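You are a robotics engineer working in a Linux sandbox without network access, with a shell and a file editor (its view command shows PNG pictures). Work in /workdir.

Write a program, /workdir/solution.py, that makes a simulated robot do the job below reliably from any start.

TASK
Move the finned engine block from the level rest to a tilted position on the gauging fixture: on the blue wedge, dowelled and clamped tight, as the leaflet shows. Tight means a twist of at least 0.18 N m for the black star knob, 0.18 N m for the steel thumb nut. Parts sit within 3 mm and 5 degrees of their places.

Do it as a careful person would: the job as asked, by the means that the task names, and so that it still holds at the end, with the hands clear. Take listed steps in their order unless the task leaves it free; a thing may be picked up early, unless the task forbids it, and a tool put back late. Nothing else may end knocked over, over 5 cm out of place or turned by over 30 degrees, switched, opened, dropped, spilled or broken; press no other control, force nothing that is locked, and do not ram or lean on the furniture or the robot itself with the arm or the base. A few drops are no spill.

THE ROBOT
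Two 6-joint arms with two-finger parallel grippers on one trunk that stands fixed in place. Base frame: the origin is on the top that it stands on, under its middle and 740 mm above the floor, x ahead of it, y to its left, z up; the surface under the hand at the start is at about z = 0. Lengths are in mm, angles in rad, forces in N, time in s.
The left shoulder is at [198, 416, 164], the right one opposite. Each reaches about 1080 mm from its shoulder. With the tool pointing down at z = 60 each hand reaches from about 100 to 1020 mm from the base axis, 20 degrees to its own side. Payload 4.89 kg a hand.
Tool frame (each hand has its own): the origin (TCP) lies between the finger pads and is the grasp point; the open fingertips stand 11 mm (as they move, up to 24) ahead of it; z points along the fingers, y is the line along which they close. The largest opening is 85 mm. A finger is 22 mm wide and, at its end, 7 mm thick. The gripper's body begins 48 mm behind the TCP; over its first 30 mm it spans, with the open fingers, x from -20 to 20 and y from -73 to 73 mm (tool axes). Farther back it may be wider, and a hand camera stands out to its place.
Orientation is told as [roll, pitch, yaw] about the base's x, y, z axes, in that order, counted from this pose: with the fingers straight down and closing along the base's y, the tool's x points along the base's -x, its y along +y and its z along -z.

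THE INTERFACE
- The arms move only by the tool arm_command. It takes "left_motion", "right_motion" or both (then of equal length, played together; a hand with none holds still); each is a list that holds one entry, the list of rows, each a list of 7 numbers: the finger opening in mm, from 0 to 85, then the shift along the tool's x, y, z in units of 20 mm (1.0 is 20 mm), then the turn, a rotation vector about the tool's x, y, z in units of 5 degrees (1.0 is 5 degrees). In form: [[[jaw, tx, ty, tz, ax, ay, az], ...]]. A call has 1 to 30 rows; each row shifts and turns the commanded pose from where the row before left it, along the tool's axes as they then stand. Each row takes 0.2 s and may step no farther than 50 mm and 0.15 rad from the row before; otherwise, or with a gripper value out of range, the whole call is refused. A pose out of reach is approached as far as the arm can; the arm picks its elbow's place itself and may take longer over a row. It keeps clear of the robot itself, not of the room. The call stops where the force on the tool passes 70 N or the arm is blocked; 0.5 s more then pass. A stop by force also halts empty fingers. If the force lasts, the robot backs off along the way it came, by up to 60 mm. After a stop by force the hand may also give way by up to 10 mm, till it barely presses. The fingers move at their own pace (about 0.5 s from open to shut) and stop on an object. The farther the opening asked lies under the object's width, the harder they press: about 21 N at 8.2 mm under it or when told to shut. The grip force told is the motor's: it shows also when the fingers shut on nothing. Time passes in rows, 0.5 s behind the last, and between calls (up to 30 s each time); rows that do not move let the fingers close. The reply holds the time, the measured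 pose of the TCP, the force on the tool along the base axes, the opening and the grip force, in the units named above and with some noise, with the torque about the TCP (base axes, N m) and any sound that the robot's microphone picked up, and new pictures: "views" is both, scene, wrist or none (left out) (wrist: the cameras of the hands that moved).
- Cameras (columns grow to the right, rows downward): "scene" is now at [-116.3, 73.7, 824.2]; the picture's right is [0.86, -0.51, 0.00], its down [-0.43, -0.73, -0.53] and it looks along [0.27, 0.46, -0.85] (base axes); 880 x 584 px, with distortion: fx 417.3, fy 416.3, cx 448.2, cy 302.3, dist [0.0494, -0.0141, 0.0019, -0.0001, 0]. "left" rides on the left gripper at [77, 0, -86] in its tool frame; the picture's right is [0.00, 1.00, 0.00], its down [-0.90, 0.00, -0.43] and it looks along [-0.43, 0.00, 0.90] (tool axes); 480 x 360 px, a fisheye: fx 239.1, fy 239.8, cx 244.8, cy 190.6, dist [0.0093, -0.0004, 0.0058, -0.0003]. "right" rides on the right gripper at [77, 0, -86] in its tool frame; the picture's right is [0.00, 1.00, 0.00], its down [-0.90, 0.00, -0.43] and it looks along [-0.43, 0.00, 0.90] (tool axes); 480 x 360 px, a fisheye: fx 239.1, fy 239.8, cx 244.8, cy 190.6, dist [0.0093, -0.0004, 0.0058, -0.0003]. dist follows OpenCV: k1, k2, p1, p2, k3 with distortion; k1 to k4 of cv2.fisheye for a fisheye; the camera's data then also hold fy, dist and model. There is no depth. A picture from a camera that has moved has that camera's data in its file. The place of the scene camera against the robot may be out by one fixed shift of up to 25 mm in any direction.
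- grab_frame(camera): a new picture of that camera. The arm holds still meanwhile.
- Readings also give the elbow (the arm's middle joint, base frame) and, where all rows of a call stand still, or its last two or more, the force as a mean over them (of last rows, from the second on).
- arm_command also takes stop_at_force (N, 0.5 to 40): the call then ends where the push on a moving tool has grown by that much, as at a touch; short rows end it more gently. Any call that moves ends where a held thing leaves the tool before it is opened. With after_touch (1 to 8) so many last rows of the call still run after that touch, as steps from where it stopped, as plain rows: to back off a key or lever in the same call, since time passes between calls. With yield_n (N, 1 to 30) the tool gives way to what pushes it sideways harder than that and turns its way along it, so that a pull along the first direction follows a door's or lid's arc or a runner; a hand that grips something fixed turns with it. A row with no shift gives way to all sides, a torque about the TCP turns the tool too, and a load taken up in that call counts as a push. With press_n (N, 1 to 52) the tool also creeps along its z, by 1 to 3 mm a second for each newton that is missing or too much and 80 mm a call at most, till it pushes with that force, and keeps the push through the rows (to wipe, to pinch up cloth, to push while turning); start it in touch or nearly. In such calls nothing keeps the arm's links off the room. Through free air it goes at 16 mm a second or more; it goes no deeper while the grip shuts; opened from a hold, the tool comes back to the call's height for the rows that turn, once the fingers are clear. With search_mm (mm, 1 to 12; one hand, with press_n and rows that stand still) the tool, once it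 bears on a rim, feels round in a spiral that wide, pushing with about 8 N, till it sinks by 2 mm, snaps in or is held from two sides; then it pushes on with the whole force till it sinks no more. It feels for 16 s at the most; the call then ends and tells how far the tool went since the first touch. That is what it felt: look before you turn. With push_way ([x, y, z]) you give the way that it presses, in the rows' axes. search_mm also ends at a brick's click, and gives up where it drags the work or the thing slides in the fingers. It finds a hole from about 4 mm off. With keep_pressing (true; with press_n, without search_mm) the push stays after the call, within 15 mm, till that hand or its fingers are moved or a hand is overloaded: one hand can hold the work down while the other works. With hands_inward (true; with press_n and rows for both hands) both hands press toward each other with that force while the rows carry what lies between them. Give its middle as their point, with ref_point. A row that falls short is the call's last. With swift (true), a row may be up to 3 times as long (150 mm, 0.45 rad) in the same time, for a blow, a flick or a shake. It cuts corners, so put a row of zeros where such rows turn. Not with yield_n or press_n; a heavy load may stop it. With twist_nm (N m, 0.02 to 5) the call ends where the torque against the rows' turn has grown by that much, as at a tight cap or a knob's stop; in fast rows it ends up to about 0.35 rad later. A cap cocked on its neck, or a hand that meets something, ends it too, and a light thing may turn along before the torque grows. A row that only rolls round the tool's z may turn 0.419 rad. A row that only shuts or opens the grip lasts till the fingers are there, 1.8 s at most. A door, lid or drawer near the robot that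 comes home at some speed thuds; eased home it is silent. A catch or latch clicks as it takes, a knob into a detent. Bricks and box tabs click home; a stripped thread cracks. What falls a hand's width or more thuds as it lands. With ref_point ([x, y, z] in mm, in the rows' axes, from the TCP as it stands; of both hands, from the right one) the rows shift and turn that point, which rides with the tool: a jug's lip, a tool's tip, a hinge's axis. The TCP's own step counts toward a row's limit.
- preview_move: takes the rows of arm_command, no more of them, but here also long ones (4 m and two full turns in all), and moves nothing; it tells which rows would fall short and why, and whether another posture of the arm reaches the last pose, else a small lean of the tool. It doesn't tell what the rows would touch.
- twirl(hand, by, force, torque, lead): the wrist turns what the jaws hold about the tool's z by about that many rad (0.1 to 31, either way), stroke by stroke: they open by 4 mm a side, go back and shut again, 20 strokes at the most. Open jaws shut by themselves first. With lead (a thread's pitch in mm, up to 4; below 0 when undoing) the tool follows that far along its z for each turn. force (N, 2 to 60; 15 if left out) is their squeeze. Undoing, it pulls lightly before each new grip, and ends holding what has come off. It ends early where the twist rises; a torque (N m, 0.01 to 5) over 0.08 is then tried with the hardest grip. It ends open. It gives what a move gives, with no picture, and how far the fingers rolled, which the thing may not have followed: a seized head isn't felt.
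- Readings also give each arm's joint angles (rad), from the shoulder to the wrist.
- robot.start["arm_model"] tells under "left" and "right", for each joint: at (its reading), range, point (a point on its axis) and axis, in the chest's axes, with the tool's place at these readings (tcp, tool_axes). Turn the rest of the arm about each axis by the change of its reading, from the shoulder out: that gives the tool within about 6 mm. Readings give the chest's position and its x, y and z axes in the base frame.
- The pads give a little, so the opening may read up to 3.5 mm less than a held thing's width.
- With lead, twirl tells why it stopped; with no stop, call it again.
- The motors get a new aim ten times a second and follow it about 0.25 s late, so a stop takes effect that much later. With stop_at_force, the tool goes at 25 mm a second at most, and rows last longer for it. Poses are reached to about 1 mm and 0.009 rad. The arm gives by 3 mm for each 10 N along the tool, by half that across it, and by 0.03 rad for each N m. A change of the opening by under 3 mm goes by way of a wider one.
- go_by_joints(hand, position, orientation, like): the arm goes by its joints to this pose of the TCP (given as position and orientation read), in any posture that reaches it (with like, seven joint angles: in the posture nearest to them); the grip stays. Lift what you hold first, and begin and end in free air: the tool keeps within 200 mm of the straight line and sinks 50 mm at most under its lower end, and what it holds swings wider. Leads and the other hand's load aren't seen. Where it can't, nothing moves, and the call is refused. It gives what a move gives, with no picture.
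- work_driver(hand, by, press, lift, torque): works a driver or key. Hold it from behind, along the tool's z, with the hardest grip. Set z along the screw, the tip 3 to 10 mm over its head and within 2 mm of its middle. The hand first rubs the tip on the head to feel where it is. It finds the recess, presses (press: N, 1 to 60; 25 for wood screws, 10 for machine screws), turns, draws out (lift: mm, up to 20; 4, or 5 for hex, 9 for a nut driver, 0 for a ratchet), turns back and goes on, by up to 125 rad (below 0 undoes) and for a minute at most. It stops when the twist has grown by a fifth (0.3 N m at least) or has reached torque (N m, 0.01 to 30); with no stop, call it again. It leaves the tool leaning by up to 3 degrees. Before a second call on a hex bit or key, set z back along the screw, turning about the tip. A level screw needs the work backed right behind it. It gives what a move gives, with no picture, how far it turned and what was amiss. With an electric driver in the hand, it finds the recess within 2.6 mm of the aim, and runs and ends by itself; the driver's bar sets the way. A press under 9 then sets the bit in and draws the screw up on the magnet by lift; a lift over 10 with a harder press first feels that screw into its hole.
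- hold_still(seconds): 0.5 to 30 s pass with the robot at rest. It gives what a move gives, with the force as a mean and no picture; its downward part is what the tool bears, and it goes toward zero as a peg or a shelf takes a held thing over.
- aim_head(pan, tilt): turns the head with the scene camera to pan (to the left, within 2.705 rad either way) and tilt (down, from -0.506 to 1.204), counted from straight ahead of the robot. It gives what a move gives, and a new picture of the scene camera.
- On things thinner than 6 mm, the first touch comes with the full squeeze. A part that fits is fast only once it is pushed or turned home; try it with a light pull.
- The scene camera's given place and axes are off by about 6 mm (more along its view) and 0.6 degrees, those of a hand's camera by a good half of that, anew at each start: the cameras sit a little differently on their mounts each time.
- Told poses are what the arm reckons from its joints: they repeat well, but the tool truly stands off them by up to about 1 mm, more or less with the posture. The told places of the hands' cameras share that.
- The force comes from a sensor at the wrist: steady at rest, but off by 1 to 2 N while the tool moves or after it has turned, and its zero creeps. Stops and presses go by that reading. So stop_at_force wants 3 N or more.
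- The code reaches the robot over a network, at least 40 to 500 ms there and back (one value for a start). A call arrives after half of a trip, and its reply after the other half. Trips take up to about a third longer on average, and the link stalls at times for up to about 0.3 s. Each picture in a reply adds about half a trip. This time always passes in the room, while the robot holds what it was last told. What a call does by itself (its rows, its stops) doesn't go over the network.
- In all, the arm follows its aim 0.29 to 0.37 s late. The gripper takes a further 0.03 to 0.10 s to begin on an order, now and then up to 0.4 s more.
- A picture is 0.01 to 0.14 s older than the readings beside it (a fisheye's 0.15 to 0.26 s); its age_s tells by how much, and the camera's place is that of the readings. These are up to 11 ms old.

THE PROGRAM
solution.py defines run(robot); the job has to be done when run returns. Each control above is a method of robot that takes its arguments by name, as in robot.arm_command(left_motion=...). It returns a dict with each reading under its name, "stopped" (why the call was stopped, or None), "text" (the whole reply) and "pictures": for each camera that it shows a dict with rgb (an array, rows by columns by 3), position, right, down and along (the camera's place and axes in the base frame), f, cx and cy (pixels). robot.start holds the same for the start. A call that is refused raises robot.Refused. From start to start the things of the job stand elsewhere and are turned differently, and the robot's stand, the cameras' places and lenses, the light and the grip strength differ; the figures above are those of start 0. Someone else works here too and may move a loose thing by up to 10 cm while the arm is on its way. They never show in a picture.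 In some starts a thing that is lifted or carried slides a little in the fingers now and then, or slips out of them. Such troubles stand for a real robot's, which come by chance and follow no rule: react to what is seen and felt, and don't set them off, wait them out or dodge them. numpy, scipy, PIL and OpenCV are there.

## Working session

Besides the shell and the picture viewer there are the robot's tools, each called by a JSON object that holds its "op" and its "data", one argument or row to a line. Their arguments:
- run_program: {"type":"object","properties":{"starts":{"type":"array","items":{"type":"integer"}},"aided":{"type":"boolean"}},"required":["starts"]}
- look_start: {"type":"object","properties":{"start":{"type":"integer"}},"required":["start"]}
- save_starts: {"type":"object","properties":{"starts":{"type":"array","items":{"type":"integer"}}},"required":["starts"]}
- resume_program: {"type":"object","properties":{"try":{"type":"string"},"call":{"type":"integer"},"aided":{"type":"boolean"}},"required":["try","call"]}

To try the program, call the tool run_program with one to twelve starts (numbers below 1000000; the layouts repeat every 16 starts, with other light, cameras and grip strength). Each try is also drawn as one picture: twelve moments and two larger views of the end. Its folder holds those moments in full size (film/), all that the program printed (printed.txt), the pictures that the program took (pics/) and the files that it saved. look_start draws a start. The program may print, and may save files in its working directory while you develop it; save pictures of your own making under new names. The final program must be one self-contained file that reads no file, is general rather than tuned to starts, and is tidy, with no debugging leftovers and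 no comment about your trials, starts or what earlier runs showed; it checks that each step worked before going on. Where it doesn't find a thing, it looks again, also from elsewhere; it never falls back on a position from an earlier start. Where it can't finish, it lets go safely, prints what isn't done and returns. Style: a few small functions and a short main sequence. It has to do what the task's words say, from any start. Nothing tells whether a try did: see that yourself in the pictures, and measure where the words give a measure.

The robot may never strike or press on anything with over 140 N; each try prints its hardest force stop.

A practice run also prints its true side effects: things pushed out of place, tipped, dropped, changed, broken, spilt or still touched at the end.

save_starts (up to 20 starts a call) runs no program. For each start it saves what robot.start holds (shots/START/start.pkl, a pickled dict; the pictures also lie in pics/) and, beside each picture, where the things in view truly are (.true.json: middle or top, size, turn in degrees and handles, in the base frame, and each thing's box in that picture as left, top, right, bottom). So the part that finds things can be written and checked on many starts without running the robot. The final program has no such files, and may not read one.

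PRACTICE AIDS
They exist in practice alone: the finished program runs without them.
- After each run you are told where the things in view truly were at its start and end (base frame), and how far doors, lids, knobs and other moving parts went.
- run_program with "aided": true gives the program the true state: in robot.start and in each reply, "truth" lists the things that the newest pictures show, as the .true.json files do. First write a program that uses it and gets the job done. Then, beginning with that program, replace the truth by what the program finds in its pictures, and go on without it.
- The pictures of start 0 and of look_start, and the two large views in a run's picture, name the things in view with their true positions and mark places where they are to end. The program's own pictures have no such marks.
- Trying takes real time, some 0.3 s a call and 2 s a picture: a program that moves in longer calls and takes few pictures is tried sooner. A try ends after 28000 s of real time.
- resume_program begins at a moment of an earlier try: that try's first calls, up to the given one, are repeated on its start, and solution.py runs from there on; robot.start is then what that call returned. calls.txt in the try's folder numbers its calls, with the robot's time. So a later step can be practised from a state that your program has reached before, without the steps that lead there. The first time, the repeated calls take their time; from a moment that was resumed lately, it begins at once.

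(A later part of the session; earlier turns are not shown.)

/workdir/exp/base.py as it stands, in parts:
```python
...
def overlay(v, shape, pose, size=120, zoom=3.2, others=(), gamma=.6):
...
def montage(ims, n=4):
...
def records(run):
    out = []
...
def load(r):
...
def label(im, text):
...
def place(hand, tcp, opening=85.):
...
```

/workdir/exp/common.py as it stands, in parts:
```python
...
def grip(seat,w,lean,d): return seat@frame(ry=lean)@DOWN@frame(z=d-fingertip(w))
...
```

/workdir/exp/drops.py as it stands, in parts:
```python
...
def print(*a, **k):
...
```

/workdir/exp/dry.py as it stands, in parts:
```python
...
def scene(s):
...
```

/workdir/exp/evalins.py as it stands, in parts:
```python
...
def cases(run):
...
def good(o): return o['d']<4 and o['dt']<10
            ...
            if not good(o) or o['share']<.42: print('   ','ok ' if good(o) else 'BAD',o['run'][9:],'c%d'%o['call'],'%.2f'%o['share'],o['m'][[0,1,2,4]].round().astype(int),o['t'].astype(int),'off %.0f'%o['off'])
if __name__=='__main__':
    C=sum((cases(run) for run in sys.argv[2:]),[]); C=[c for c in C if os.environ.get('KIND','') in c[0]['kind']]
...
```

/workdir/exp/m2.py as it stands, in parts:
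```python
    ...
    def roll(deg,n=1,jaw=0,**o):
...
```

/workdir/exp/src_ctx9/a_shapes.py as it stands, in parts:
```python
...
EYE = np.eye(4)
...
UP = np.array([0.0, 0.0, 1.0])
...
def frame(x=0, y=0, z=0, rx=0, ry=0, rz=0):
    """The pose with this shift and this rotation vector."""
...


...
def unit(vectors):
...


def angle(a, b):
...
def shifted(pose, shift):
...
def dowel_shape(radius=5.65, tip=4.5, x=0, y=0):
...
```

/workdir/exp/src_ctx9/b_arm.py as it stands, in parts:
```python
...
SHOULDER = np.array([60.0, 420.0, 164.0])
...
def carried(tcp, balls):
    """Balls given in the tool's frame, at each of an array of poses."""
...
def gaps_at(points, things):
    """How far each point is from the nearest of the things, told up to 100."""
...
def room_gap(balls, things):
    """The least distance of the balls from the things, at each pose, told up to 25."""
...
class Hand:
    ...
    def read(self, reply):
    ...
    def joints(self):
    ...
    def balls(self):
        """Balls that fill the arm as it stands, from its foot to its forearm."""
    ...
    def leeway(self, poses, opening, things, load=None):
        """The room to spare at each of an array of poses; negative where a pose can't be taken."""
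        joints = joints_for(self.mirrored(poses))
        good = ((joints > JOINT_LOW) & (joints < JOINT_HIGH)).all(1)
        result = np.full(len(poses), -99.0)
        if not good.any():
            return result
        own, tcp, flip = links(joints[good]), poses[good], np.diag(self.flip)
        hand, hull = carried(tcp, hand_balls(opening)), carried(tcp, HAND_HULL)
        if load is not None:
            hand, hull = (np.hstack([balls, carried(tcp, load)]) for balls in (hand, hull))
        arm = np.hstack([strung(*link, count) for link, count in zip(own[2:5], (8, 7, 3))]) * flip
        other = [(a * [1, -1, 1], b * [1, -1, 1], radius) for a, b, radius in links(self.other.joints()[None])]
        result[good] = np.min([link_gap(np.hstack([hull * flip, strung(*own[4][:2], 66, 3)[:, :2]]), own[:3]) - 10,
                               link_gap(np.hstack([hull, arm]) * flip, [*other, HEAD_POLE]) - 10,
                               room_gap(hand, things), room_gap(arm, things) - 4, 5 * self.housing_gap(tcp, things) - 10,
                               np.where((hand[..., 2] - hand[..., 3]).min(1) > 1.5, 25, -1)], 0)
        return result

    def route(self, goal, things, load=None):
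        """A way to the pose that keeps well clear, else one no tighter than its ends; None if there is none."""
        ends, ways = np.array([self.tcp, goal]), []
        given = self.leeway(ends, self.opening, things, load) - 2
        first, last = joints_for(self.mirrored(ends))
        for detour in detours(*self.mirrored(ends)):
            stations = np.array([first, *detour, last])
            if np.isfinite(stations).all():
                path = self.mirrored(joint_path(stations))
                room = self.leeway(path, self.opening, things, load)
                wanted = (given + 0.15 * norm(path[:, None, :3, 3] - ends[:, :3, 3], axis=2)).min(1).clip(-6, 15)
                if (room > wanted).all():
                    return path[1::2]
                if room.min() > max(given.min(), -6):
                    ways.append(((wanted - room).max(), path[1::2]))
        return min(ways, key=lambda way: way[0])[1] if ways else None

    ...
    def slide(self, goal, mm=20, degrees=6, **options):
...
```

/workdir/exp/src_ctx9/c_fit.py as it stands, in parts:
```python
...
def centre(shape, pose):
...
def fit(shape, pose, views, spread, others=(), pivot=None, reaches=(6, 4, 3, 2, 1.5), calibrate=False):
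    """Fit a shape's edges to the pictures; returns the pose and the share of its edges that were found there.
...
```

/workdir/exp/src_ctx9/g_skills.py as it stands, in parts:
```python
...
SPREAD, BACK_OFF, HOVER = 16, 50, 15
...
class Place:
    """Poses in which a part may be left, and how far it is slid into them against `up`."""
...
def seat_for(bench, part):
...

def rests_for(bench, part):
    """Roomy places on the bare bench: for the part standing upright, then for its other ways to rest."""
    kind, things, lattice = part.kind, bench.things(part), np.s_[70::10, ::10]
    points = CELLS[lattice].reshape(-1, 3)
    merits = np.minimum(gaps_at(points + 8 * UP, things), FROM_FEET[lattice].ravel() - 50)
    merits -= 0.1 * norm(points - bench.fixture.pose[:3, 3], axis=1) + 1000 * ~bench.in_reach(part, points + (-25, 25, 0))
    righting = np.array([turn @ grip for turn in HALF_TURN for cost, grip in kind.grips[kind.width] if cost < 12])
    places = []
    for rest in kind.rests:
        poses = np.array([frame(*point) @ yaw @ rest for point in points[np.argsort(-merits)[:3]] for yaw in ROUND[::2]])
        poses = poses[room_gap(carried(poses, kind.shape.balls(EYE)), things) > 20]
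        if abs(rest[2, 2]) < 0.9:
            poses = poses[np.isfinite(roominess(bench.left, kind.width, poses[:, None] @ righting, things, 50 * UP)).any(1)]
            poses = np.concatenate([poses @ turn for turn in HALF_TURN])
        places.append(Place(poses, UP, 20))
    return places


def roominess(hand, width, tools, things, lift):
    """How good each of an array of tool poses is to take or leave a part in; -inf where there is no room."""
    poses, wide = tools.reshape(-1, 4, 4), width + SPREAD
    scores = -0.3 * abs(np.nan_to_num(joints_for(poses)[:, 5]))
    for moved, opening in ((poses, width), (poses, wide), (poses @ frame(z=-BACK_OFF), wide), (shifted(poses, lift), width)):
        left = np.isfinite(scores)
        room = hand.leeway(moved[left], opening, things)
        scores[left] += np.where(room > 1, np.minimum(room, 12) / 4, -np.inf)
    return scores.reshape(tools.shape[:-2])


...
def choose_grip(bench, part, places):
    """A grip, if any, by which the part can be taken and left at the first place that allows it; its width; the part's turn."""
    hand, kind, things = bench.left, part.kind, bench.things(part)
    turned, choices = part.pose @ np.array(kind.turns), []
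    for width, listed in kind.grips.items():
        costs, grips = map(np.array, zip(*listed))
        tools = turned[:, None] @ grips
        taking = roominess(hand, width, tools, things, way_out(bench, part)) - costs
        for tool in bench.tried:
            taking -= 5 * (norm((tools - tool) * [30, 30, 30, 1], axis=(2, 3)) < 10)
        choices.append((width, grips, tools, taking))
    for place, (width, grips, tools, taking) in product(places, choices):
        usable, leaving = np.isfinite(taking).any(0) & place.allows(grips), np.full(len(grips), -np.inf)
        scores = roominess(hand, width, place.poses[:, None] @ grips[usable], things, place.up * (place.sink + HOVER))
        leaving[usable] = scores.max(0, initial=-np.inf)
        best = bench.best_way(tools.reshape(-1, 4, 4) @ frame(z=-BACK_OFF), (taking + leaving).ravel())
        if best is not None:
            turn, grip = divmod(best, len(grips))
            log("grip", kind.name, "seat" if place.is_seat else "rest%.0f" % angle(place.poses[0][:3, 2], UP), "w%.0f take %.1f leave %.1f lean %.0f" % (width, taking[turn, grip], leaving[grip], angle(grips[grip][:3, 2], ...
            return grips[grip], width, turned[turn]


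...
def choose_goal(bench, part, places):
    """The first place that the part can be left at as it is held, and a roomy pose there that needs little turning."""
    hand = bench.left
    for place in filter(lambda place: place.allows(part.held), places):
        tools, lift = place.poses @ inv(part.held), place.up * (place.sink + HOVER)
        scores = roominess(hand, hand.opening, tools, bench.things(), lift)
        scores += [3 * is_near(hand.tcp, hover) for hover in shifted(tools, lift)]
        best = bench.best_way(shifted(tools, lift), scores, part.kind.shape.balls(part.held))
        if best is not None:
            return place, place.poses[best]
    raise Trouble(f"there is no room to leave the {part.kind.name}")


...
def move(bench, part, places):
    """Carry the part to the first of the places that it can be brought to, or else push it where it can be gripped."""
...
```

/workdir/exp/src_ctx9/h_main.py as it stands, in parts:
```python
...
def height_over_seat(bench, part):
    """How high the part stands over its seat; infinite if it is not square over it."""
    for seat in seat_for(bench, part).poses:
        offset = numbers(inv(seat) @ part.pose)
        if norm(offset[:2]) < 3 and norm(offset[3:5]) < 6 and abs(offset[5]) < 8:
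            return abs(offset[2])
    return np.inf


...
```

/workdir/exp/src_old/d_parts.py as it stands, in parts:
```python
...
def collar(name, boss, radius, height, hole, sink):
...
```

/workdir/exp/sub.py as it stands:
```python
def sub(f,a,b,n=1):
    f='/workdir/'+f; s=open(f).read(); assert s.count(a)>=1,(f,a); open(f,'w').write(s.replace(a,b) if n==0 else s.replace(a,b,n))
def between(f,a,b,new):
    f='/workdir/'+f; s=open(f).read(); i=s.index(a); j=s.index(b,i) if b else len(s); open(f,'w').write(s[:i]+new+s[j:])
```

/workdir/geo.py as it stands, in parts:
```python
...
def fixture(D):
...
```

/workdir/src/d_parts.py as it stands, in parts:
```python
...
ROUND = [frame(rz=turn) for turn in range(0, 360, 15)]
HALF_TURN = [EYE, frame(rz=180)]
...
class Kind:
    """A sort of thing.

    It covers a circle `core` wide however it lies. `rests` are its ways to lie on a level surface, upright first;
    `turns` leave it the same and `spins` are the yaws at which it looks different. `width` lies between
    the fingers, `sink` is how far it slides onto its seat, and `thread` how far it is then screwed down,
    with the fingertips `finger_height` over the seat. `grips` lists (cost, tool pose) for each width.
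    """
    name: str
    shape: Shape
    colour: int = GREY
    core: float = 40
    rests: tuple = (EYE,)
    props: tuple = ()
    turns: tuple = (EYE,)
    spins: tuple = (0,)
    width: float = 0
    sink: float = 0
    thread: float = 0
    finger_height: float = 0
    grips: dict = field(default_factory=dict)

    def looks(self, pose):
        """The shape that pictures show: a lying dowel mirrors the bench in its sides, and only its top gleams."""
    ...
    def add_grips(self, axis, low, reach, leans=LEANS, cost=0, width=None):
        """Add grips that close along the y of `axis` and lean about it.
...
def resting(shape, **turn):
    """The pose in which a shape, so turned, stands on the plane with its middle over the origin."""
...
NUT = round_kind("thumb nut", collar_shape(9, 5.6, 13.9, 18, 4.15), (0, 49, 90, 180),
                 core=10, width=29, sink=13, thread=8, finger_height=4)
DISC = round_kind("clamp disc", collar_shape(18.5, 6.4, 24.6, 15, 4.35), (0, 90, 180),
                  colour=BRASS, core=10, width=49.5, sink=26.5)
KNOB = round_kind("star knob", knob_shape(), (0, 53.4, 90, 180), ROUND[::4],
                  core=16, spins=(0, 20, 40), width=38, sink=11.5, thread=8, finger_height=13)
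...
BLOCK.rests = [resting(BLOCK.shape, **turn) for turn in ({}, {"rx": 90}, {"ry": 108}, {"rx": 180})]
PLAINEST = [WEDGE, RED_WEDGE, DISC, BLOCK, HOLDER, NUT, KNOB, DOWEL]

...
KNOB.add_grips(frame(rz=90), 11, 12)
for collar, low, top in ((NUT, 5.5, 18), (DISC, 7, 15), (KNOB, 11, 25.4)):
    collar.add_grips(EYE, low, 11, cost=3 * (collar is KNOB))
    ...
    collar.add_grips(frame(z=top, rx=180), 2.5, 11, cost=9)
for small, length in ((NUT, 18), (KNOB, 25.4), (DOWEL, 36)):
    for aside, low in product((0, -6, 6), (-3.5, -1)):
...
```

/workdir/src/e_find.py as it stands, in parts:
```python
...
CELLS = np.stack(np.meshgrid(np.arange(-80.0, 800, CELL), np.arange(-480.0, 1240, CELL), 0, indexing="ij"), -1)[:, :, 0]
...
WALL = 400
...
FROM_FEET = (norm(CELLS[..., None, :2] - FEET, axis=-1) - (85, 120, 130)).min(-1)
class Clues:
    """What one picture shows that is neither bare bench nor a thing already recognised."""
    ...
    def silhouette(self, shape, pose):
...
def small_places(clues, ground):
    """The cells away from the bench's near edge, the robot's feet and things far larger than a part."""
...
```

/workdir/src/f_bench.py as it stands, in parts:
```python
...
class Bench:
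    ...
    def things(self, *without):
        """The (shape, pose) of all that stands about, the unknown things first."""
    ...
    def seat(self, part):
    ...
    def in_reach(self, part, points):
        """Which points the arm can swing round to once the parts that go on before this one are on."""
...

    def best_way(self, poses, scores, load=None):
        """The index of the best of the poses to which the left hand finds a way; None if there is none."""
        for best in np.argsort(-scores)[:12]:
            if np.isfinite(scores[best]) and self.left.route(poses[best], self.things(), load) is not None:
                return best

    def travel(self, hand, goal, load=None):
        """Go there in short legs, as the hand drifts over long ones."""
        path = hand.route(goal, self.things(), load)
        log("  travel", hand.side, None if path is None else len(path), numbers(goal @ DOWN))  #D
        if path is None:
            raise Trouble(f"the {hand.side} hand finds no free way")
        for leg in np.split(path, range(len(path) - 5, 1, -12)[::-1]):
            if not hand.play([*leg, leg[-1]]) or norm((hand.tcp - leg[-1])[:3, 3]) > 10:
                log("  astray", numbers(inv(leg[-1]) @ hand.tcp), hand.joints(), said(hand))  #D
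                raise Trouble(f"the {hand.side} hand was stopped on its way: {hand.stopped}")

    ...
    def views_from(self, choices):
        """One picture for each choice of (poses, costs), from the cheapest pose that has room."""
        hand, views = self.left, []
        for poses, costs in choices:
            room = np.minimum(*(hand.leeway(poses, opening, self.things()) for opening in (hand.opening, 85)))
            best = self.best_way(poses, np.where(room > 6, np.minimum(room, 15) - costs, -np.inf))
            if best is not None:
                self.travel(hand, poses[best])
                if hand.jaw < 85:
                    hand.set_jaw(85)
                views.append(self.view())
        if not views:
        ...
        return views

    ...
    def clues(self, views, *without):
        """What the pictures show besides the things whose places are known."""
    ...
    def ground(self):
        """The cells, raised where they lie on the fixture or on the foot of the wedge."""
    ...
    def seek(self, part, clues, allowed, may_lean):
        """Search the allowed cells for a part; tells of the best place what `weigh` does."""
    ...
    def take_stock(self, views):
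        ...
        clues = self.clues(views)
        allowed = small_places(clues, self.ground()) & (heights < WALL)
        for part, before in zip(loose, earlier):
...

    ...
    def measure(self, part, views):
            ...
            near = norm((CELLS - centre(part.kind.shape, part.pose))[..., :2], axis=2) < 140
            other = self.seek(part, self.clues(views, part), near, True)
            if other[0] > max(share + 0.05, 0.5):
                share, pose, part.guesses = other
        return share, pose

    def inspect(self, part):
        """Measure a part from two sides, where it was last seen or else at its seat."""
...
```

```bash
cd /workdir && cat > /tmp/v2.py <<'E'
exec(open('/workdir/exp/base.py').read())
O=pickle.load(open(sys.argv[1],'rb')); ims=[]
for a in sys.argv[2:]:
    s,c=a.split(':'); o=next(o for o in O if o['run'][9:]==s and o['call']==int(c))
    r=next(r for r in records(o['run']) if r['tag']=='inspect' and r['call']==o['call']); V,k,th=load(r); sz=70 if k.core<12 and k is not DISC else 110
    for v in V:
        raw=overlay(v,k.shape,o['pose'],size=sz,zoom=220/sz,others=[(type('S',(),{'solids':[np.array([[0,0,1,-1e6]])]}),EYE)])
        ims+=[label(raw,a),overlay(v,k.looks(o['pose']),o['pose'],size=sz,zoom=220/sz,others=th)]
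montage(ims,4)
E
python3 /tmp/v2.py /tmp/e1.pkl 17:495 17:563 24:426 24:472 17:1116
```

```text
(no output)
```

View /workdir/pics/m.png

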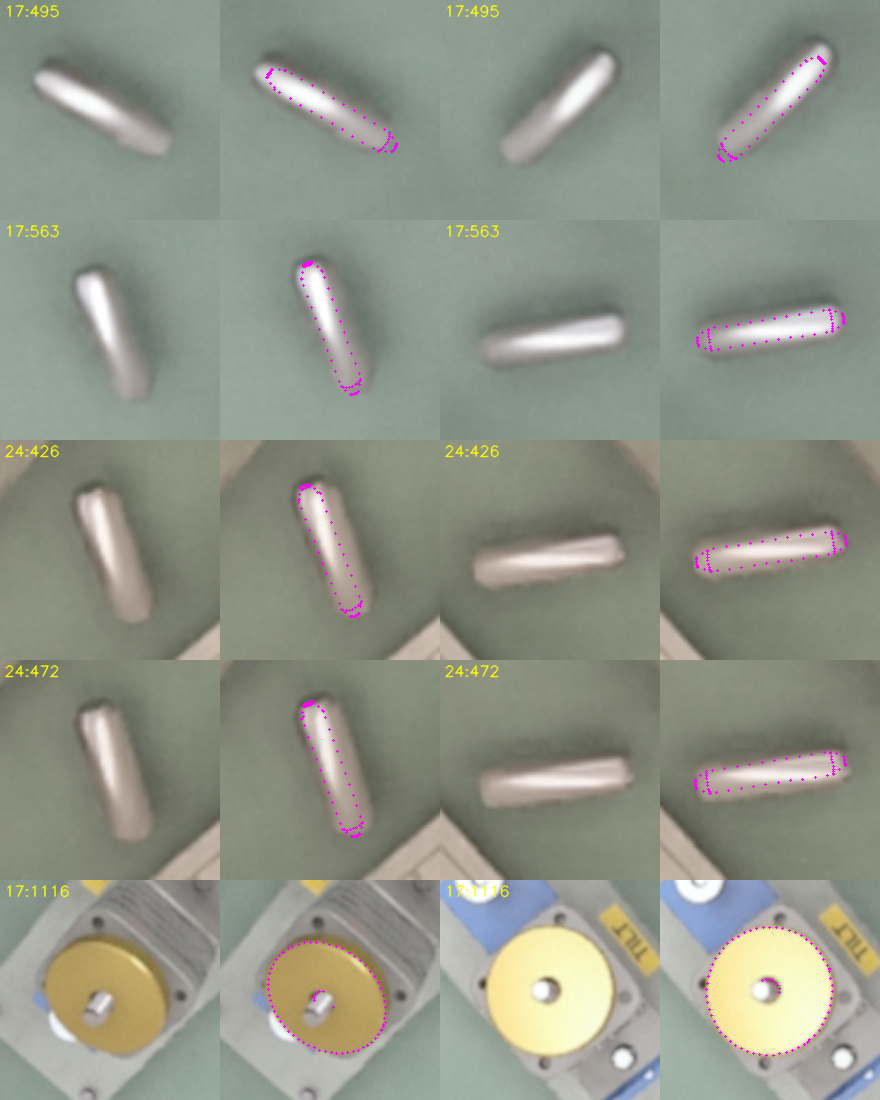

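```bash
cd /workdir && cat > /tmp/t4.py <<'E'
src=open('/workdir/exp/evalins.py').read().split("if __name__")[0]; exec(src)
import glob
runs=[p.split('/')[-1] for p in sorted(glob.glob('/workdir/runs/04[23]_*'))]
C=[c for c in sum((cases(r) for r in runs),[]) if c[0]['kind']=='dowel' and abs(c[0]['pose'][2,2])<.3]
M=[(2.7,1.2,4.5),(3.3,1.8,3.5),(3.9,2.4,2.5),(4.5,3,1.5),(5.2,4,.5)]
def f(c):
    r,T=c; V,k,th=load(r); m=centre(k.shape,r['pose']); t=T[norm(T[:,:3]-m,axis=1).argmin()]
    if norm(t[:3]-m)>8: return None
    g=shifted(frame(*m)@frame(rz=np.degrees(np.arctan2(r['pose'][1,2],r['pose'][0,2])))@frame(ry=90)@frame(z=-18),[0,0,t[2]-m[2]]); out=[]
    for a,b,u in M:
        p,s=fit(dowel_shape(a,b,*u*g[2,:2]),g,V,(4,4,.5,.1,.1,8),th); e=centre(k.shape,p)-t[:3]; out.append((s,abs(e@np.cross(p[:3,2],UP)),abs(e@p[:3,2])))
    return out
R=np.array([o for o in Pool(2).map(f,C) if o]); print(len(R))
def rep(n,X): print(n,'share',np.percentile(X[:,0],[0,10,25,50]).round(2),'across',np.percentile(X[:,1],[50,90,100]).round(1),'along',np.percentile(X[:,2],[50,90,100]).round(1))
for i,m in enumerate(M): rep(m,R[:,i])
for pair in ((0,2),(0,3),(1,3),(0,2,4)):
    S=R[:,pair]; rep(pair,S[np.arange(len(S)),S[:,:,0].argmax(1)])
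E
export OMP_NUM_THREADS=1; python3 -u /tmp/t4.py
```

```text
47
(2.7, 1.2, 4.5) share [0.42 0.45 0.5  0.57] across [0.9 2.  2.6] along [0.3 1.1 2.1]
(3.3, 1.8, 3.5) share [0.34 0.43 0.45 0.51] across [0.6 2.  2.7] along [0.4 1.1 1.6]
(3.9, 2.4, 2.5) share [0.33 0.42 0.47 0.5 ] across [1.  2.  2.4] along [0.5 0.9 1.4]
(4.5, 3, 1.5) share [0.35 0.4  0.44 0.51] across [1.1 1.9 2.6] along [0.4 1.  2.4]
(5.2, 4, 0.5) share [0.33 0.37 0.39 0.44] across [0.9 1.8 2.5] along [0.3 0.8 2.4]
(0, 2) share [0.43 0.5  0.55 0.63] across [0.9 2.1 2.6] along [0.3 1.2 2.1]
(0, 3) share [0.43 0.5  0.53 0.61] across [1.1 2.4 2.6] along [0.3 0.9 1.3]
(1, 3) share [0.43 0.46 0.51 0.55] across [1.  2.1 2.7] along [0.4 0.8 1.6]
(0, 2, 4) share [0.43 0.5  0.55 0.63] across [0.9 2.1 2.6] along [0.3 0.9 2.1]
```

```bash
cd /workdir && python3 /tmp/v2.py /tmp/e1.pkl 26:684 18:372 17:176 16:326 16:294
```

```text
(no output)
```

View /workdir/pics/m.png

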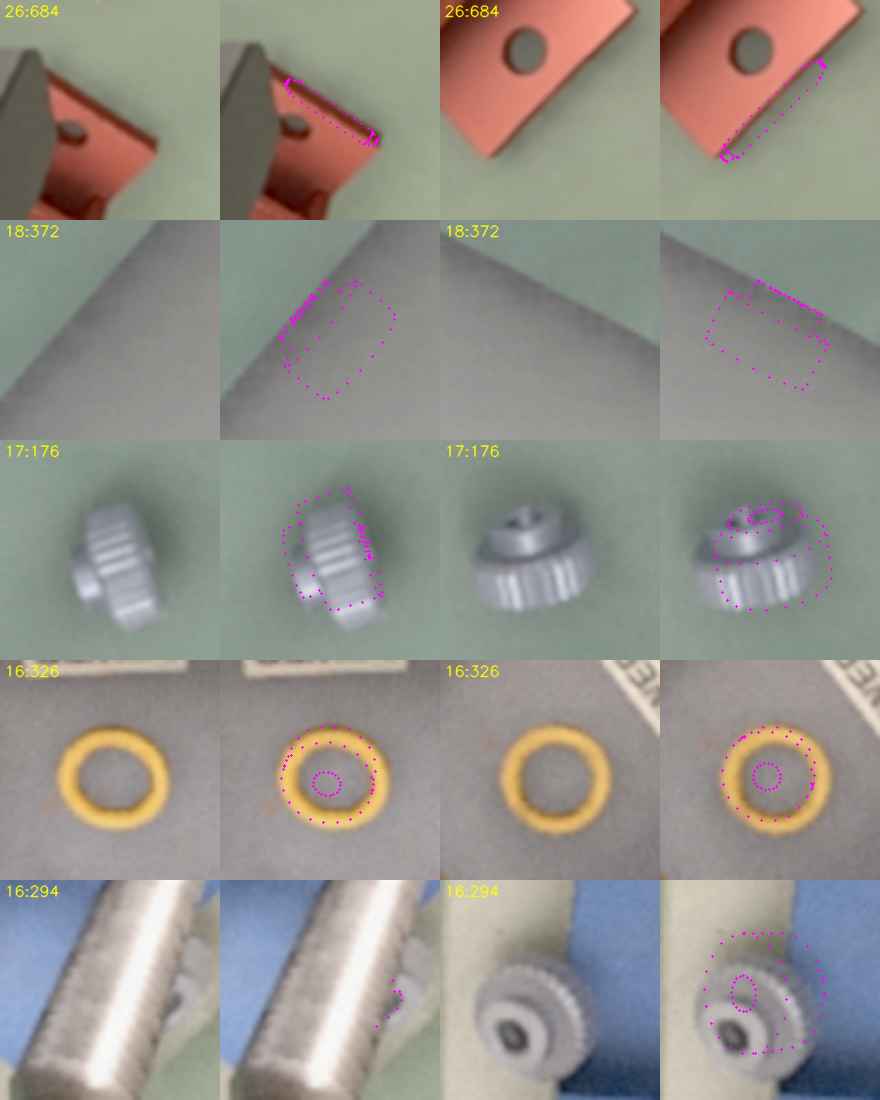

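```bash
cd /workdir && cat > /tmp/t5.py <<'E'
src=open('/workdir/exp/evalins.py').read().split("if __name__")[0]; exec(src)
O=pickle.load(open('/tmp/e1.pkl','rb')); RR={run:records(run) for run in {o['run'] for o in O}}
def f(o):
    r=next(r for r in RR[o['run']] if r['tag']=='inspect' and r['call']==o['call']); V,k,th=load(r); a=b=0
    for v in V:
        c=Clues(v,r['tint']); m=(c.silhouette(k.looks(o['pose']),o['pose'])>0)&c.open
        a+=(c.colour[m]==k.colour).sum(); b+=m.sum()
    return a/max(b,1)
for o,x in zip(O,Pool(2).map(f,O,8)): o['col']=x
for k in sorted({o['kind'] for o in O}):
    S=[o for o in O if o['kind']==k]
    print(k,np.percentile([o['col'] for o in S if good(o)],[0,2,5,25,50]).round(2),[(o['run'][9:],o['call'],round(o['col'],2)) for o in S if good(o) and o['col']<.5],'BAD',[('%.2f/%.2f'%(o['share'],o['col'])) for o in S if o['d']>15])
E
export OMP_NUM_THREADS=1; python3 -u /tmp/t5.py | sed 's/np.float64//g'
```

```text
block [0.95 0.96 0.96 0.98 0.99] [] BAD ['0.32/0.99', '0.42/0.94', '0.33/0.98', '0.13/0.53', '0.00/0.00', '0.29/0.69', '0.05/0.30', '0.17/1.00', '0.04/0.33']
disc [0.6  0.66 0.71 0.87 0.97] [] BAD []
dowel [0.4  0.44 0.44 0.78 0.81] [('17', 651, (0.5)), ('17', 892, (0.44)), ('18', 679, (0.44)), ('19', 763, (0.46)), ('20', 769, (0.46)), ('21', 432, (0.41)), ('24', 602, (0.48)), ('25', 750, (0.44)), ('26', 627, (0.44)), ('26', 834, (0.44)), ('27', 1067, (0.48)), ('28', 348, (0.48)), ('31', 342, (0.4))] BAD ['0.59/0.52', '0.19/0.61']
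knob [0.94 0.94 0.94 0.95 0.97] [] BAD []
nut [0.92 0.92 0.93 0.95 0.99] [] BAD ['0.52/0.50', '0.17/1.00']
```

```bash
cd /workdir && cat exp/dry.py; cat exp/truth.py | head -30
```

```text
"kinematic dry run of the whole job (no vision, no physics): python3 exp/dry.py layout..."
exec(open('/workdir/exp/base.py').read()); exec(open('/workdir/exp/truth.py').read())
View.mount = CAM
import time
OUT=[]
def log(*a): OUT.append(' '.join(map(str,a)))
def show(*a,**k): pass
class Sim(Fake):
    Refused=ZeroDivisionError
    def __init__(s): super().__init__(); s.now=dict(s.start); s.t=0; s.calls=0
    def arm_command(s,**k):
        side='left' if 'left_motion' in k else 'right'; h=getattr(B,side); T=h.tcp; s.calls+=1
        for r in k[side+'_motion'][0]:
            assert k.get('swift') or (norm(r[1:4])*20<50 and (norm(r[4:])*5<8.59 or norm(r[4:6])<1e-6)),r
            T=T@frame(*np.array(r[1:4])*20,*np.array(r[4:])*5); s.t+=.2
        s.t+=.7; j=joints_for(h.mirrored(T)); assert np.isfinite(j).all()
        s.now={**s.now,**readings(side,j,r[0] or WIDTH[0]),'stopped':None,side+'_moment':np.zeros(3),side+'_ft_force':np.zeros(3)}; return s.now
WIDTH=[0]
class NoView:
    def without(s,t): return s
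Bench.view=lambda s:NoView()
def fit(shape,pose,*a,**k): return pose,.9
def settle(s,g,l,v,o): return g[0],.9
Bench.map_the_rest=lambda s:None
_take=take
def take(b,p,g,w,pose): WIDTH[0]=w; _take(b,p,g,w,pose)
Kind.settle=settle
def lower(hand,part,place,goal):
    hand.slide(shifted(goal@inv(part.held),place.up*part.kind.thread*place.is_seat)); o.append('%s%s'%(part.kind.name.split()[-1],'' if place.is_seat else '>R(%d,%d%s)'%(*goal[:2,3],'' if abs(goal[2,2])>.9 else ' lying'))+' '+'/'.join([l for l in OUT if l.startswith('grip')][-1].split()[-6:-1:2])); return True
Turner.stroke=lambda s:False
def proof(s): o.append('[%s o%d f%d s%d]'%(s.hand.side[0],s.offset,s.first,s.span)); return .4
Turner.proof=proof
def survey(s): s.sweep()
Bench.survey=survey
def scene(s):
    T=truth_of(s);B=Bench(Sim());c=T['blue'][0][0];f=frame(c[0]+25,c[1]+373,rz=-90);B.fixture.pose=f
    lf=T.get('leaflet',[(np.array([560,500,0]),-90,0)])[0];B.leaflet.pose=frame(*lf[0][:2],rz=lf[1]+90)
    B.parts[2].pose=f@frame(276,80);B.parts[3].pose=frame(*T['holder'][0][0][:2],rz=T['holder'][0][1]);B.job[0].pose=f@frame(276,-25)
    for p,t in zip(B.job[1:],(T['nut'][0],*T['dowel'],T['block'][0],T['disc'][0],T['knob'][0])):
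        rest=p.kind.rests[int(t[2]>80)];p.pose=frame(*t[0][:2],(t[0][2]-39 if p.kind is BLOCK and t[2]<80 else 0),rz=t[1])@rest
    for p in B.job: p.guesses=[p.pose]
    B.relief=Relief(np.where(CELLS[...,0]>f[0,3]+400,WALL,0.));return B
_look=Bench.look
def look(s,*a):
    v=_look(s,*a)
    if len(v)<2: o.append('(1view)')
    return v
Bench.look=look
if sys.argv[1:]:
  for s in map(int,sys.argv[1:]):
    B=scene(s);t0=time.time();o=[];OUT.clear()
    try: B.sweep(); work(B); B.park(B.left)
    except Trouble as e: o.append('!!!'+str(e))
    print(s,'%.0fs robot %.0fs'%(time.time()-t0,B.left.robot.t),' '.join(o),flush=True)
"truth of the 16 layouts as poses (offline only); needs src a"
import json
def truth_of(s):
    seen={}
    for c in ['scene','left','right']:
        for t in json.load(open(f'/workdir/shots/{s%16}/pics/000_{c}.true.json'))['things']: seen[(t['name'],tuple(t['centre']))]=t
    out={}
    for (n,c),t in sorted(seen.items()): out.setdefault(n.split()[-1] if 'wedge' not in n else n.split()[0],[]).append((np.array(c),t.get('yaw',0),t.get('tilt',0)))
    return out

import glob
_t=truth_of
def truth_of(s):
    T=_t(s)
    for f in glob.glob('/workdir/runs/03[013]_start%d/views.json'%(s%16+16))*(s%16!=8):
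        seen={(t['name'],tuple(t['centre'])):t for v in json.load(open(f))[:9] for t in v['truth']}
        new={}
        for (n,c),t in sorted(seen.items()): new.setdefault(n.split()[-1] if 'wedge' not in n else n.split()[0],[]).append((np.array(c),t.get('yaw',0),t.get('tilt',0)))
        T.update(new)
    return T
```

```bash
cd /workdir && python3 - <<'E'
exec(open('/workdir/exp/sub.py').read())
sub('src/f_bench.py','''            other = self.seek(part, self.clues(views, part), near, True)
            if other[0] > max(share + 0.05, 0.5):
                share, pose, part.guesses = other
''','''            other, there, guesses = self.seek(part, self.clues(views, part), near, True)
            if other > share and (other > max(share + 0.05, 0.5) or norm((there - pose)[:3, 3]) < 10):
                share, pose, part.guesses = other, there, guesses
''')
sub('src/f_bench.py',"allowed = small_places(clues, self.ground()) & (heights < WALL)","allowed = small_places(clues, self.ground()) & (np.roll(heights, -6, 0) < WALL) & (heights < WALL)")
sub('src/h_main.py','''        if norm(offset[:2]) < 3 and norm(offset[3:5]) < 6 and abs(offset[5]) < 8:
            return abs(offset[2])''','''        if norm(offset[:2]) < 3 and offset[2] > -5 and norm(offset[3:5]) < 6 and abs(offset[5]) < 8:
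            return offset[2]''')
sub('src/g_skills.py',"for cost, grip in kind.grips[kind.width] if cost < 12])","for _, grip in kind.grips[kind.width] if grip[2, 2] < -0.55])")
sub('src/g_skills.py',"    for rest in kind.rests:\n        poses = np.array([frame(*point)","    for rest in kind.stages or kind.rests:\n        poses = np.array([frame(*point)")
sub('src/d_parts.py',"    props: tuple = ()\n","    props: tuple = ()\n    stages: tuple = ()\n")
sub('src/d_parts.py','''`rests` are its ways to lie on a level surface, upright first;
    `turns` leave''','''`rests` are its ways to lie on a level surface, upright first;
    `props` are other tilts at which it may lean on something, and `stages` the poses to leave it in, if not its rests.
    `turns` leave''')
sub('src/d_parts.py',"PLAINEST = [","DISC.stages = [resting(DISC.shape, ry=tilt) for tilt in (0, 77, 180)]  # It would roll on its rim; a little short of that, it tips upright.\nPLAINEST = [")
between('src/d_parts.py',"for collar, low, top in","for small, length",'''for collar, low, reach, top in ((NUT, 5.5, 11, 18), (DISC, 7, 16, 15), (KNOB, 11, 11, 25.4)):
    collar.add_grips(EYE, low, reach, cost=3 * (collar is KNOB))
    collar.add_grips(EYE, low - 4, 11, (70, -70, 90, -90))
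    collar.add_grips(frame(z=top, rx=180), 1 if collar is DISC else 2.5, 16, cost=9)
''')
sub('src/b_arm.py',"min(1) > 1.5, 25, -1)","min(1) > 0.9, 25, -1)")
E
cat > exp/dry2.py <<'E'
"kinematic test of recovery: python3 exp/dry2.py KINDINDEX REST N"
args=__import__('sys').argv[1:]; __import__('sys').argv[1:]=[]
exec(open('/workdir/exp/dry.py').read())
from multiprocessing import Pool
_leave=leave
def leave(b,p,places):
    _leave(b,p,places)
    if p.kind is DISC and 70<angle(p.pose[:3,2],UP)<85:
        c=centre(DISC.shape,p.pose)+17*unit(p.pose[:3,2]*[-1,-1,0]); p.pose=frame(*c[:2]); p.guesses=[p.pose]
def lower(hand,part,place,goal):
    hand.slide(shifted(goal@inv(part.held),place.up*part.kind.thread*place.is_seat)); o.append('seat' if place.is_seat else 'r%.0f(%d,%d)'%(angle(goal[:3,2],UP),*goal[:2,3])); return True
_push=push_out
def push_out(b,p): o.append('PUSH'); _push(b,p)
def trial(a):
    global B,o
    i,rest,seed=a; rng=np.random.default_rng(seed); B=scene(int(rng.choice([1,2,3,6,7,10,12,15]))); o=[]; part=B.job[i]
    for p in B.job[:i]: p.pose,p.fitted=B.seat(p),True
    f=B.fixture.pose[:3,3]
    while True:
        xy=f[:2]+[rng.uniform(-200,250),rng.uniform(-350,480)]; pose=frame(*xy,rz=rng.uniform(0,360))@part.kind.rests[rest]
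        if room_gap(part.kind.shape.balls(pose)[None],B.things(part))[0]>1 and norm(xy-SHOULDER[:2])>130: break
    part.pose,part.guesses=pose,[pose]; B.left.jaw=85
    try:
        for n in range(6):
            B.inspect(part); move(B,part,[seat_for(B,part),*rests_for(B,part)])
            if o[-1]=='seat': break
        else: o.append('LOOP')
    except Trouble as e: o.append('!!!'+str(e)[:32])
    return '(%d,%d)'%(*(xy-f[:2]+[285,560]),),o
i=int(args[0])
for rest in map(int,args[1].split(',')):
    R=Pool(2).map(trial,[(i,rest,s) for s in range(int(args[2]))]); import collections,re
    print(scene(1).job[i].kind.name,rest,dict(collections.Counter(re.sub(r'\(.*?\)','',' '.join(o)).strip() for _,o in R if o[-1]=='seat')))
    for w,o in R:
        if o[-1]!='seat': print('   ',w,' '.join(o))
E
export OMP_NUM_THREADS=1; time python3 -u exp/dry2.py 5 0,1,2 16; python3 -u exp/dry2.py 4 0,1,2,3 16
```

```text
clamp disc 0 {'seat': 16}
clamp disc 1 {'r0 seat': 5, 'PUSH r77 seat': 1, 'seat': 6, 'r77 seat': 4}
clamp disc 2 {'r77 seat': 13}
    (424,656) r180(440,840) r180(440,840) r180(440,840) r180(440,840) r180(440,840) r180(440,840) LOOP
    (233,774) r180(440,840) r180(440,840) r180(440,840) r180(440,840) r180(440,840) r180(440,840) LOOP
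    (407,969) r180(440,840) r180(440,840) r180(440,840) r180(440,840) r180(440,840) r180(440,840) LOOP
engine block 0 {'seat': 15, 'r0 seat': 1}
engine block 1 {'r0 seat': 11, 'r90 r0 seat': 2, 'seat': 2}
    (108,915) PUSH !!!there is no room to take the eng
engine block 2 {'r0 seat': 12, 'r108 r0 seat': 3}
    (105,250) !!!there is no room to leave the en
engine block 3 {'r90 r0 seat': 6, 'r108 r0 seat': 3}
    (219,885) !!!the left hand finds no free way
    (191,875) !!!the left hand finds no free way
    (108,915) PUSH !!!there is no room to take the eng
    (220,935) r90(220,-126) !!!the left hand finds no free way
    (178,897) !!!the left hand finds no free way
    (151,980) !!!the left hand finds no free way
    (136,953) !!!the left hand finds no free way
real	1m10.311s
user	1m56.543s
sys	0m1.512s
```

```bash
cd /workdir && cat > /tmp/t6.py <<'E'
import sys; sys.argv[1:]=['4','3','0']
exec(open('/workdir/exp/dry2.py').read().split("i=int(args[0])")[0])
for a in [(5,2,s) for s in range(16)]+[(4,3,s) for s in range(16)]:
    OUT.clear(); w,o=trial(a)
    if o[-1]!='seat': print(a,w,o[:2],B.fixture.pose[:2,3],[l[:90] for l in OUT if l.startswith(('grip','  travel left None','take','push'))][:3], np.round(B.left.joints(),2))
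E
export OMP_NUM_THREADS=1; python3 -u /tmp/t6.py 2>&1 | cut -c1-400
```

```text
(5, 2, 1) (424,656) ['r180(440,840)', 'r180(440,840)'] [235. 560.] ['grip clamp disc rest180 w50 take 2.7 leave 12.0 lean 170 9', 'take clamp disc 0.90 [-0. -0.  0. -0. -0.  0.] ', 'grip clamp disc rest180 w50 take 2.7 leave 12.0 lean 170 9'] [-1.07  0.44  1.73  1.99  1.58 -0.02]
(5, 2, 6) (233,774) ['r180(440,840)', 'r180(440,840)'] [235. 560.] ['grip clamp disc rest180 w50 take -3.1 leave 12.0 lean 150 4', 'take clamp disc 0.90 [-0.  0.  0.  0. -0.  0.] ', 'grip clamp disc rest180 w50 take 2.7 leave 12.0 lean 170 9'] [-1.07  0.44  1.73  1.99  1.58 -0.02]
(5, 2, 9) (407,969) ['r180(440,840)', 'r180(440,840)'] [235. 560.] ['grip clamp disc rest180 w50 take 2.7 leave 12.0 lean 170 9', 'take clamp disc 0.90 [ 0. -0.  0. -0.  0. -0.] ', 'grip clamp disc rest180 w50 take 2.7 leave 12.0 lean 170 9'] [-1.07  0.44  1.73  1.99  1.58 -0.02]
(4, 3, 2) (219,885) ['!!!the left hand finds no free way'] [285. 560.] ['grip engine block rest90 w56 take -26.4 leave 12.0 lean 110 19', '  travel left None [189.12 932.15  49.56 -73.42  39.79 104.86]'] [-1.52  0.06  1.98  2.04  1.57 -0.64]
(4, 3, 3) (191,875) ['!!!the left hand finds no free way'] [285. 560.] ['grip engine block rest90 w56 take -26.4 leave 12.0 lean 110 19', '  travel left None [164.26 923.16  49.56 -71.44  41.6  102.03]'] [-1.58  0.01  2.03  2.04  1.57 -0.7 ]
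(4, 3, 6) (108,915) ['PUSH', '!!!there is no room to take the eng'] [235. 560.] [] [-1.3   0.36  1.89  1.96  2.37 -0.31]
(4, 3, 7) (220,935) ['r90(220,-126)', '!!!the left hand finds no free way'] [285. 160.] ['grip engine block rest90 w56 take -26.4 leave 12.0 lean 110 17', 'take engine block 0.90 [ 0.  0.  0.  0. -0.  0.] ', 'grip engine block rest0 w56 take 4.3 leave 12.0 lean 40 6'] [1.05 0.33 1.68 2.01 1.57 1.92]
(4, 3, 10) (178,897) ['!!!the left hand finds no free way'] [285. 560.] ['grip engine block rest90 w56 take -26.4 leave 12.0 lean 110 19', '  travel left None [133.86 930.32  49.56 -84.82  27.77 121.14]'] [-1.6   0.06  1.98  2.04  1.57 -0.73]
(4, 3, 11) (151,980) ['!!!the left hand finds no free way'] [285. 560.] ['grip engine block rest90 w56 take -26.4 leave 12.0 lean 110 19', '  travel left None [ 127.88 1030.4    49.56  -69.04   43.68   98.6 ]'] [-1.65  0.23  1.78  2.01  1.57 -0.77]
(4, 3, 12) (136,953) ['!!!the left hand finds no free way'] [285. 560.] ['grip engine block rest90 w56 take -26.4 leave 12.0 lean 110 19', '  travel left None [179.82 988.69  49.56 -23.73  67.15  33.89]'] [-1.68  0.17  1.86  2.02  1.57 -0.81]
```

```bash
cd /workdir && python3 - <<'E'
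exec(open('/workdir/exp/sub.py').read())
between('src/g_skills.py','def rests_for(bench, part):','def roominess','''def free_spots(bench, part):
    """A few points on the bare bench, the roomiest and nearest to the fixture first."""
    lattice = np.s_[70::10, ::10]
    points = CELLS[lattice].reshape(-1, 3)
    merits = np.minimum(gaps_at(points + 8 * UP, bench.things(part)), FROM_FEET[lattice].ravel() - 50)
    merits -= 0.1 * norm(points - bench.fixture.pose[:3, 3], axis=1) + 1000 * ~bench.in_reach(part, points + (-25, 25, 0))
    for _ in range(4):
        if merits.max() > -500:
            best = points[merits.argmax()]
            merits[norm(points - best, axis=1) < 100] = -np.inf
            yield best


def rests_for(bench, part):
    """Places on the bare bench: for the part standing upright, then for its other stages, where it can be righted later."""
    kind, things, places = part.kind, bench.things(part), []
    righting = np.array([turn @ grip for turn in HALF_TURN for _, grip in kind.grips[kind.width] if grip[2, 2] < -0.55])
    for rest, spot in product(kind.stages or kind.rests, free_spots(bench, part)):
        poses = frame(*spot) @ np.array(ROUND[::2]) @ rest
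        poses = poses[room_gap(carried(poses, kind.shape.balls(EYE)), things) > 20]
        if abs(rest[2, 2]) < 0.9:
            if not kind.stages:
                poses = poses[np.isfinite(roominess(bench.left, kind.width, poses[:, None] @ righting, things, 50 * UP)).any(1)]
            poses = np.concatenate([poses @ turn for turn in HALF_TURN])
        places.append(Place(poses, UP, 20))
    return places


''')
sub('src/b_arm.py','def route(self, goal, things, load=None):','def route(self, goal, opening, things, load=None):')
sub('src/b_arm.py','given = self.leeway(ends, self.opening, things, load) - 2','given = self.leeway(ends, opening, things, load) - 2')
sub('src/b_arm.py','room = self.leeway(path, self.opening, things, load)','room = self.leeway(path, opening, things, load)')
sub('src/f_bench.py','def best_way(self, poses, scores, load=None):','def best_way(self, poses, scores, opening, load=None):')
sub('src/f_bench.py','self.left.route(poses[best], self.things(), load)','self.left.route(poses[best], opening, self.things(), load)')
sub('src/f_bench.py','path = hand.route(goal, self.things(), load)','path = hand.route(goal, hand.opening, self.things(), load)')
sub('src/f_bench.py','np.minimum(room, 15) - costs, -np.inf))','np.minimum(room, 15) - costs, -np.inf), hand.opening)')
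sub('src/g_skills.py','(taking + leaving).ravel())','(taking + leaving).ravel(), width + SPREAD)')
sub('src/g_skills.py','scores, part.kind.shape.balls(part.held))','scores, hand.opening, part.kind.shape.balls(part.held))')
E
grep -n "\.route(\|best_way(" src/*.py exp/*.py | cut -c1-150
export OMP_NUM_THREADS=1; time python3 -u exp/dry2.py 5 1,2 16; python3 -u exp/dry2.py 4 1,2,3 16
```

```text
src/f_bench.py:38:    def best_way(self, poses, scores, opening, load=None):
src/f_bench.py:41:            if np.isfinite(scores[best]) and self.left.route(poses[best], opening, self.things(), load) is not None:
src/f_bench.py:46:        path = hand.route(goal, hand.opening, self.things(), load)
src/f_bench.py:67:            best = self.best_way(poses, np.where(room > 6, np.minimum(room, 15) - costs, -np.inf), hand.opening)
src/g_skills.py:86:        best = bench.best_way(tools.reshape(-1, 4, 4) @ frame(z=-BACK_OFF), (taking + leaving).ravel(), width + SPREAD)
src/g_skills.py:152:        best = bench.best_way(shifted(tools, lift), scores, hand.opening, part.kind.shape.balls(part.held))
exp/common.py:12:    p=h.route(h.tcp,goal,h.opening,things+[(TABLE,EYE),(WALL,fx)],load)
exp/s1.py:6:    p=h.route(h.tcp,T,h.opening,things)
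clamp disc 1 {'r0 seat': 5, 'PUSH r77 seat': 1, 'seat': 6, 'r77 seat': 4}
clamp disc 2 {'r77 seat': 15, 'r180 r77 seat': 1}
engine block 1 {'r0 seat': 11, 'r90 r0 seat': 2, 'seat': 2}
    (108,915) PUSH !!!there is no room to take the eng
engine block 2 {'r0 seat': 12, 'r108 r0 seat': 3}
    (105,250) !!!there is no room to leave the en
engine block 3 {'r90 r0 seat': 12, 'r108 r0 seat': 3}
    (108,915) PUSH !!!there is no room to take the eng
real	0m33.199s
user	1m0.931s
sys	0m0.613s
```

```bash
cd /workdir && python3 - <<'E'
exec(open('/workdir/exp/sub.py').read())
sub('exp/dry2.py',"        if room_gap(part.kind.shape.balls(pose)[None],B.things(part))[0]>1 and","""        if args[3:]:
            xy=f[:2]+[rng.uniform(-95,95),rng.uniform(-250,210)]; c=((xy-CELLS[0,0,:2])/4).round().astype(int)
            pose=frame(*xy,G[c[0],c[1],2],rz=rng.uniform(0,360))@part.kind.rests[rest]
        if room_gap(part.kind.shape.balls(shifted(pose,2.2*UP))[None],B.things(part))[0]>.3 and""")
sub('exp/dry2.py',"    f=B.fixture.pose[:3,3]\n","    f=B.fixture.pose[:3,3]; G=B.ground()\n")
E
export OMP_NUM_THREADS=1; time (python3 -u exp/dry2.py 1 0,1,2,3 24 near; python3 -u exp/dry2.py 3 0,1 40 near;  python3 -u exp/dry2.py 5 0,2 24 near; python3 -u exp/dry2.py 6 0,1,2,3 24 near) 2>&1 | cut -c1-220
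```

```text
< truncated: earlier output is in /tmp/bash_jobs.1000/cef08845b064/stdout >
6) PUSH !!!there is no room to take the thu
    (235,428) PUSH !!!there is no room to take the thu
    (230,487) PUSH !!!there is no room to take the thu
thumb nut 1 {'seat': 13, 'PUSH seat': 2, 'r49 seat': 1, 'r0 seat': 3, 'PUSH PUSH r0 seat': 1, 'PUSH r0 seat': 1}
    (200,486) PUSH !!!there is no room to take the thu
    (235,428) PUSH !!!there is no room to take the thu
    (230,487) PUSH !!!there is no room to take the thu
thumb nut 2 {'r49 seat': 1, 'r90 r0 seat': 4, 'r0 seat': 2, 'PUSH PUSH r90 seat': 1, 'seat': 3, 'PUSH r90 seat': 2, 'r90 seat': 5, 'PUSH r0 seat': 2}
    (207,509) PUSH PUSH !!!there is no room to take the thu
    (200,486) PUSH !!!there is no room to take the thu
    (235,428) PUSH !!!there is no room to take the thu
    (230,487) PUSH !!!there is no room to take the thu
thumb nut 3 {}
    (233,596) r180(200,840) r180(200,840) r180(200,840) r180(200,840) r180(200,840) r180(200,840) LOOP
    (333,557) r180(400,920) r180(400,920) r180(400,920) r180(400,920) r180(400,920) r180(400,920) LOOP
    (304,645) r180(200,840) r180(200,840) r180(200,840) r180(200,840) r180(200,840) r180(200,840) LOOP
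    (207,509) r180(200,840) r180(200,840) r180(200,840) r180(200,840) r180(200,840) r180(200,840) LOOP
    (361,529) r180(480,800) r180(480,800) r180(480,800) r180(480,800) r180(480,800) r180(480,800) LOOP
    (200,486) PUSH !!!there is no room to take the thu
    (377,601) r180(400,920) r180(400,920) r180(400,920) r180(400,920) r180(400,920) r180(400,920) LOOP
    (379,674) r180(200,-160) r180(200,-160) r180(200,-160) r180(200,-160) r180(200,-160) r180(200,-160) LOOP
    (235,428) PUSH !!!there is no room to take the thu
    (365,351) r180(400,920) r180(400,920) r180(400,920) r180(400,920) r180(400,920) r180(400,920) LOOP
    (248,756) r180(200,840) r180(200,840) r180(200,840) r180(200,840) r180(200,840) r180(200,840) LOOP
    (196,402) r180(240,240) r180(240,240) r180(240,240) r180(240,240) r180(240,240) r180(240,240) LOOP
    (190,559) r180(200,840) r180(200,840) r180(200,840) r180(200,840) r180(200,840) r180(200,840) LOOP
    (204,745) r180(200,-160) r180(200,-160) r180(200,-160) r180(200,-160) r180(200,-160) r180(200,-160) LOOP
    (311,562) r180(240,240) r180(240,240) r180(240,240) r180(240,240) r180(240,240) r180(240,240) LOOP
    (338,698) r180(200,-160) r180(200,-160) r180(200,-160) r180(200,-160) r180(200,-160) r180(200,-160) LOOP
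    (308,319) r180(200,840) r180(200,840) r180(200,840) r180(200,840) r180(200,840) r180(200,840) LOOP
    (230,487) PUSH !!!there is no room to take the thu
    (374,569) r180(200,-160) r180(200,-160) r180(200,-160) r180(200,-160) r180(200,-160) r180(200,-160) LOOP
    (366,510) PUSH r180(200,840) r180(200,840) r180(200,840) r180(200,840) r180(200,840) LOOP
    (267,342) r180(200,-160) r180(200,-160) r180(200,-160) r180(200,-160) r180(200,-160) r180(200,-160) LOOP
    (309,761) r180(480,760) r180(480,760) r180(480,760) r180(480,760) r180(480,760) r180(480,760) LOOP
    (277,764) r180(200,840) r180(200,840) r180(200,840) r180(200,840) r180(200,840) r180(200,840) LOOP
    (308,661) r180(240,240) r180(240,240) r180(240,240) r180(240,240) r180(240,240) r180(240,240) LOOP
dowel 0 {'seat': 37}
    (249,504) PUSH !!!there is no room to take the dow
    (199,461) PUSH !!!the hand finds no place to look 
    (227,532) PUSH !!!there is no room to take the dow
dowel 1 {'r90 r0 seat': 8, 'r0 seat': 23, 'PUSH r0 seat': 1, 'PUSH r90 r0 seat': 2}
    (200,486) PUSH !!!there is no room to take the dow
    (247,438) !!!there is no room to leave the do
    (235,428) PUSH PUSH !!!there is no room to take the dow
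    (230,487) PUSH !!!there is no room to take the dow
    (199,461) PUSH !!!the hand finds no place to look 
    (227,532) PUSH !!!there is no room to take the dow
clamp disc 0 {'seat': 20}
    (228,459) PUSH !!!there is no room to take the cla
    (196,402) PUSH PUSH !!!there is no room to take the cla
    (191,419) PUSH PUSH !!!there is no room to take the cla
    (230,487) PUSH PUSH !!!t
Still running in the background as job /tmp/bash_jobs.1000/cef08845b064 (pid 10519).
```

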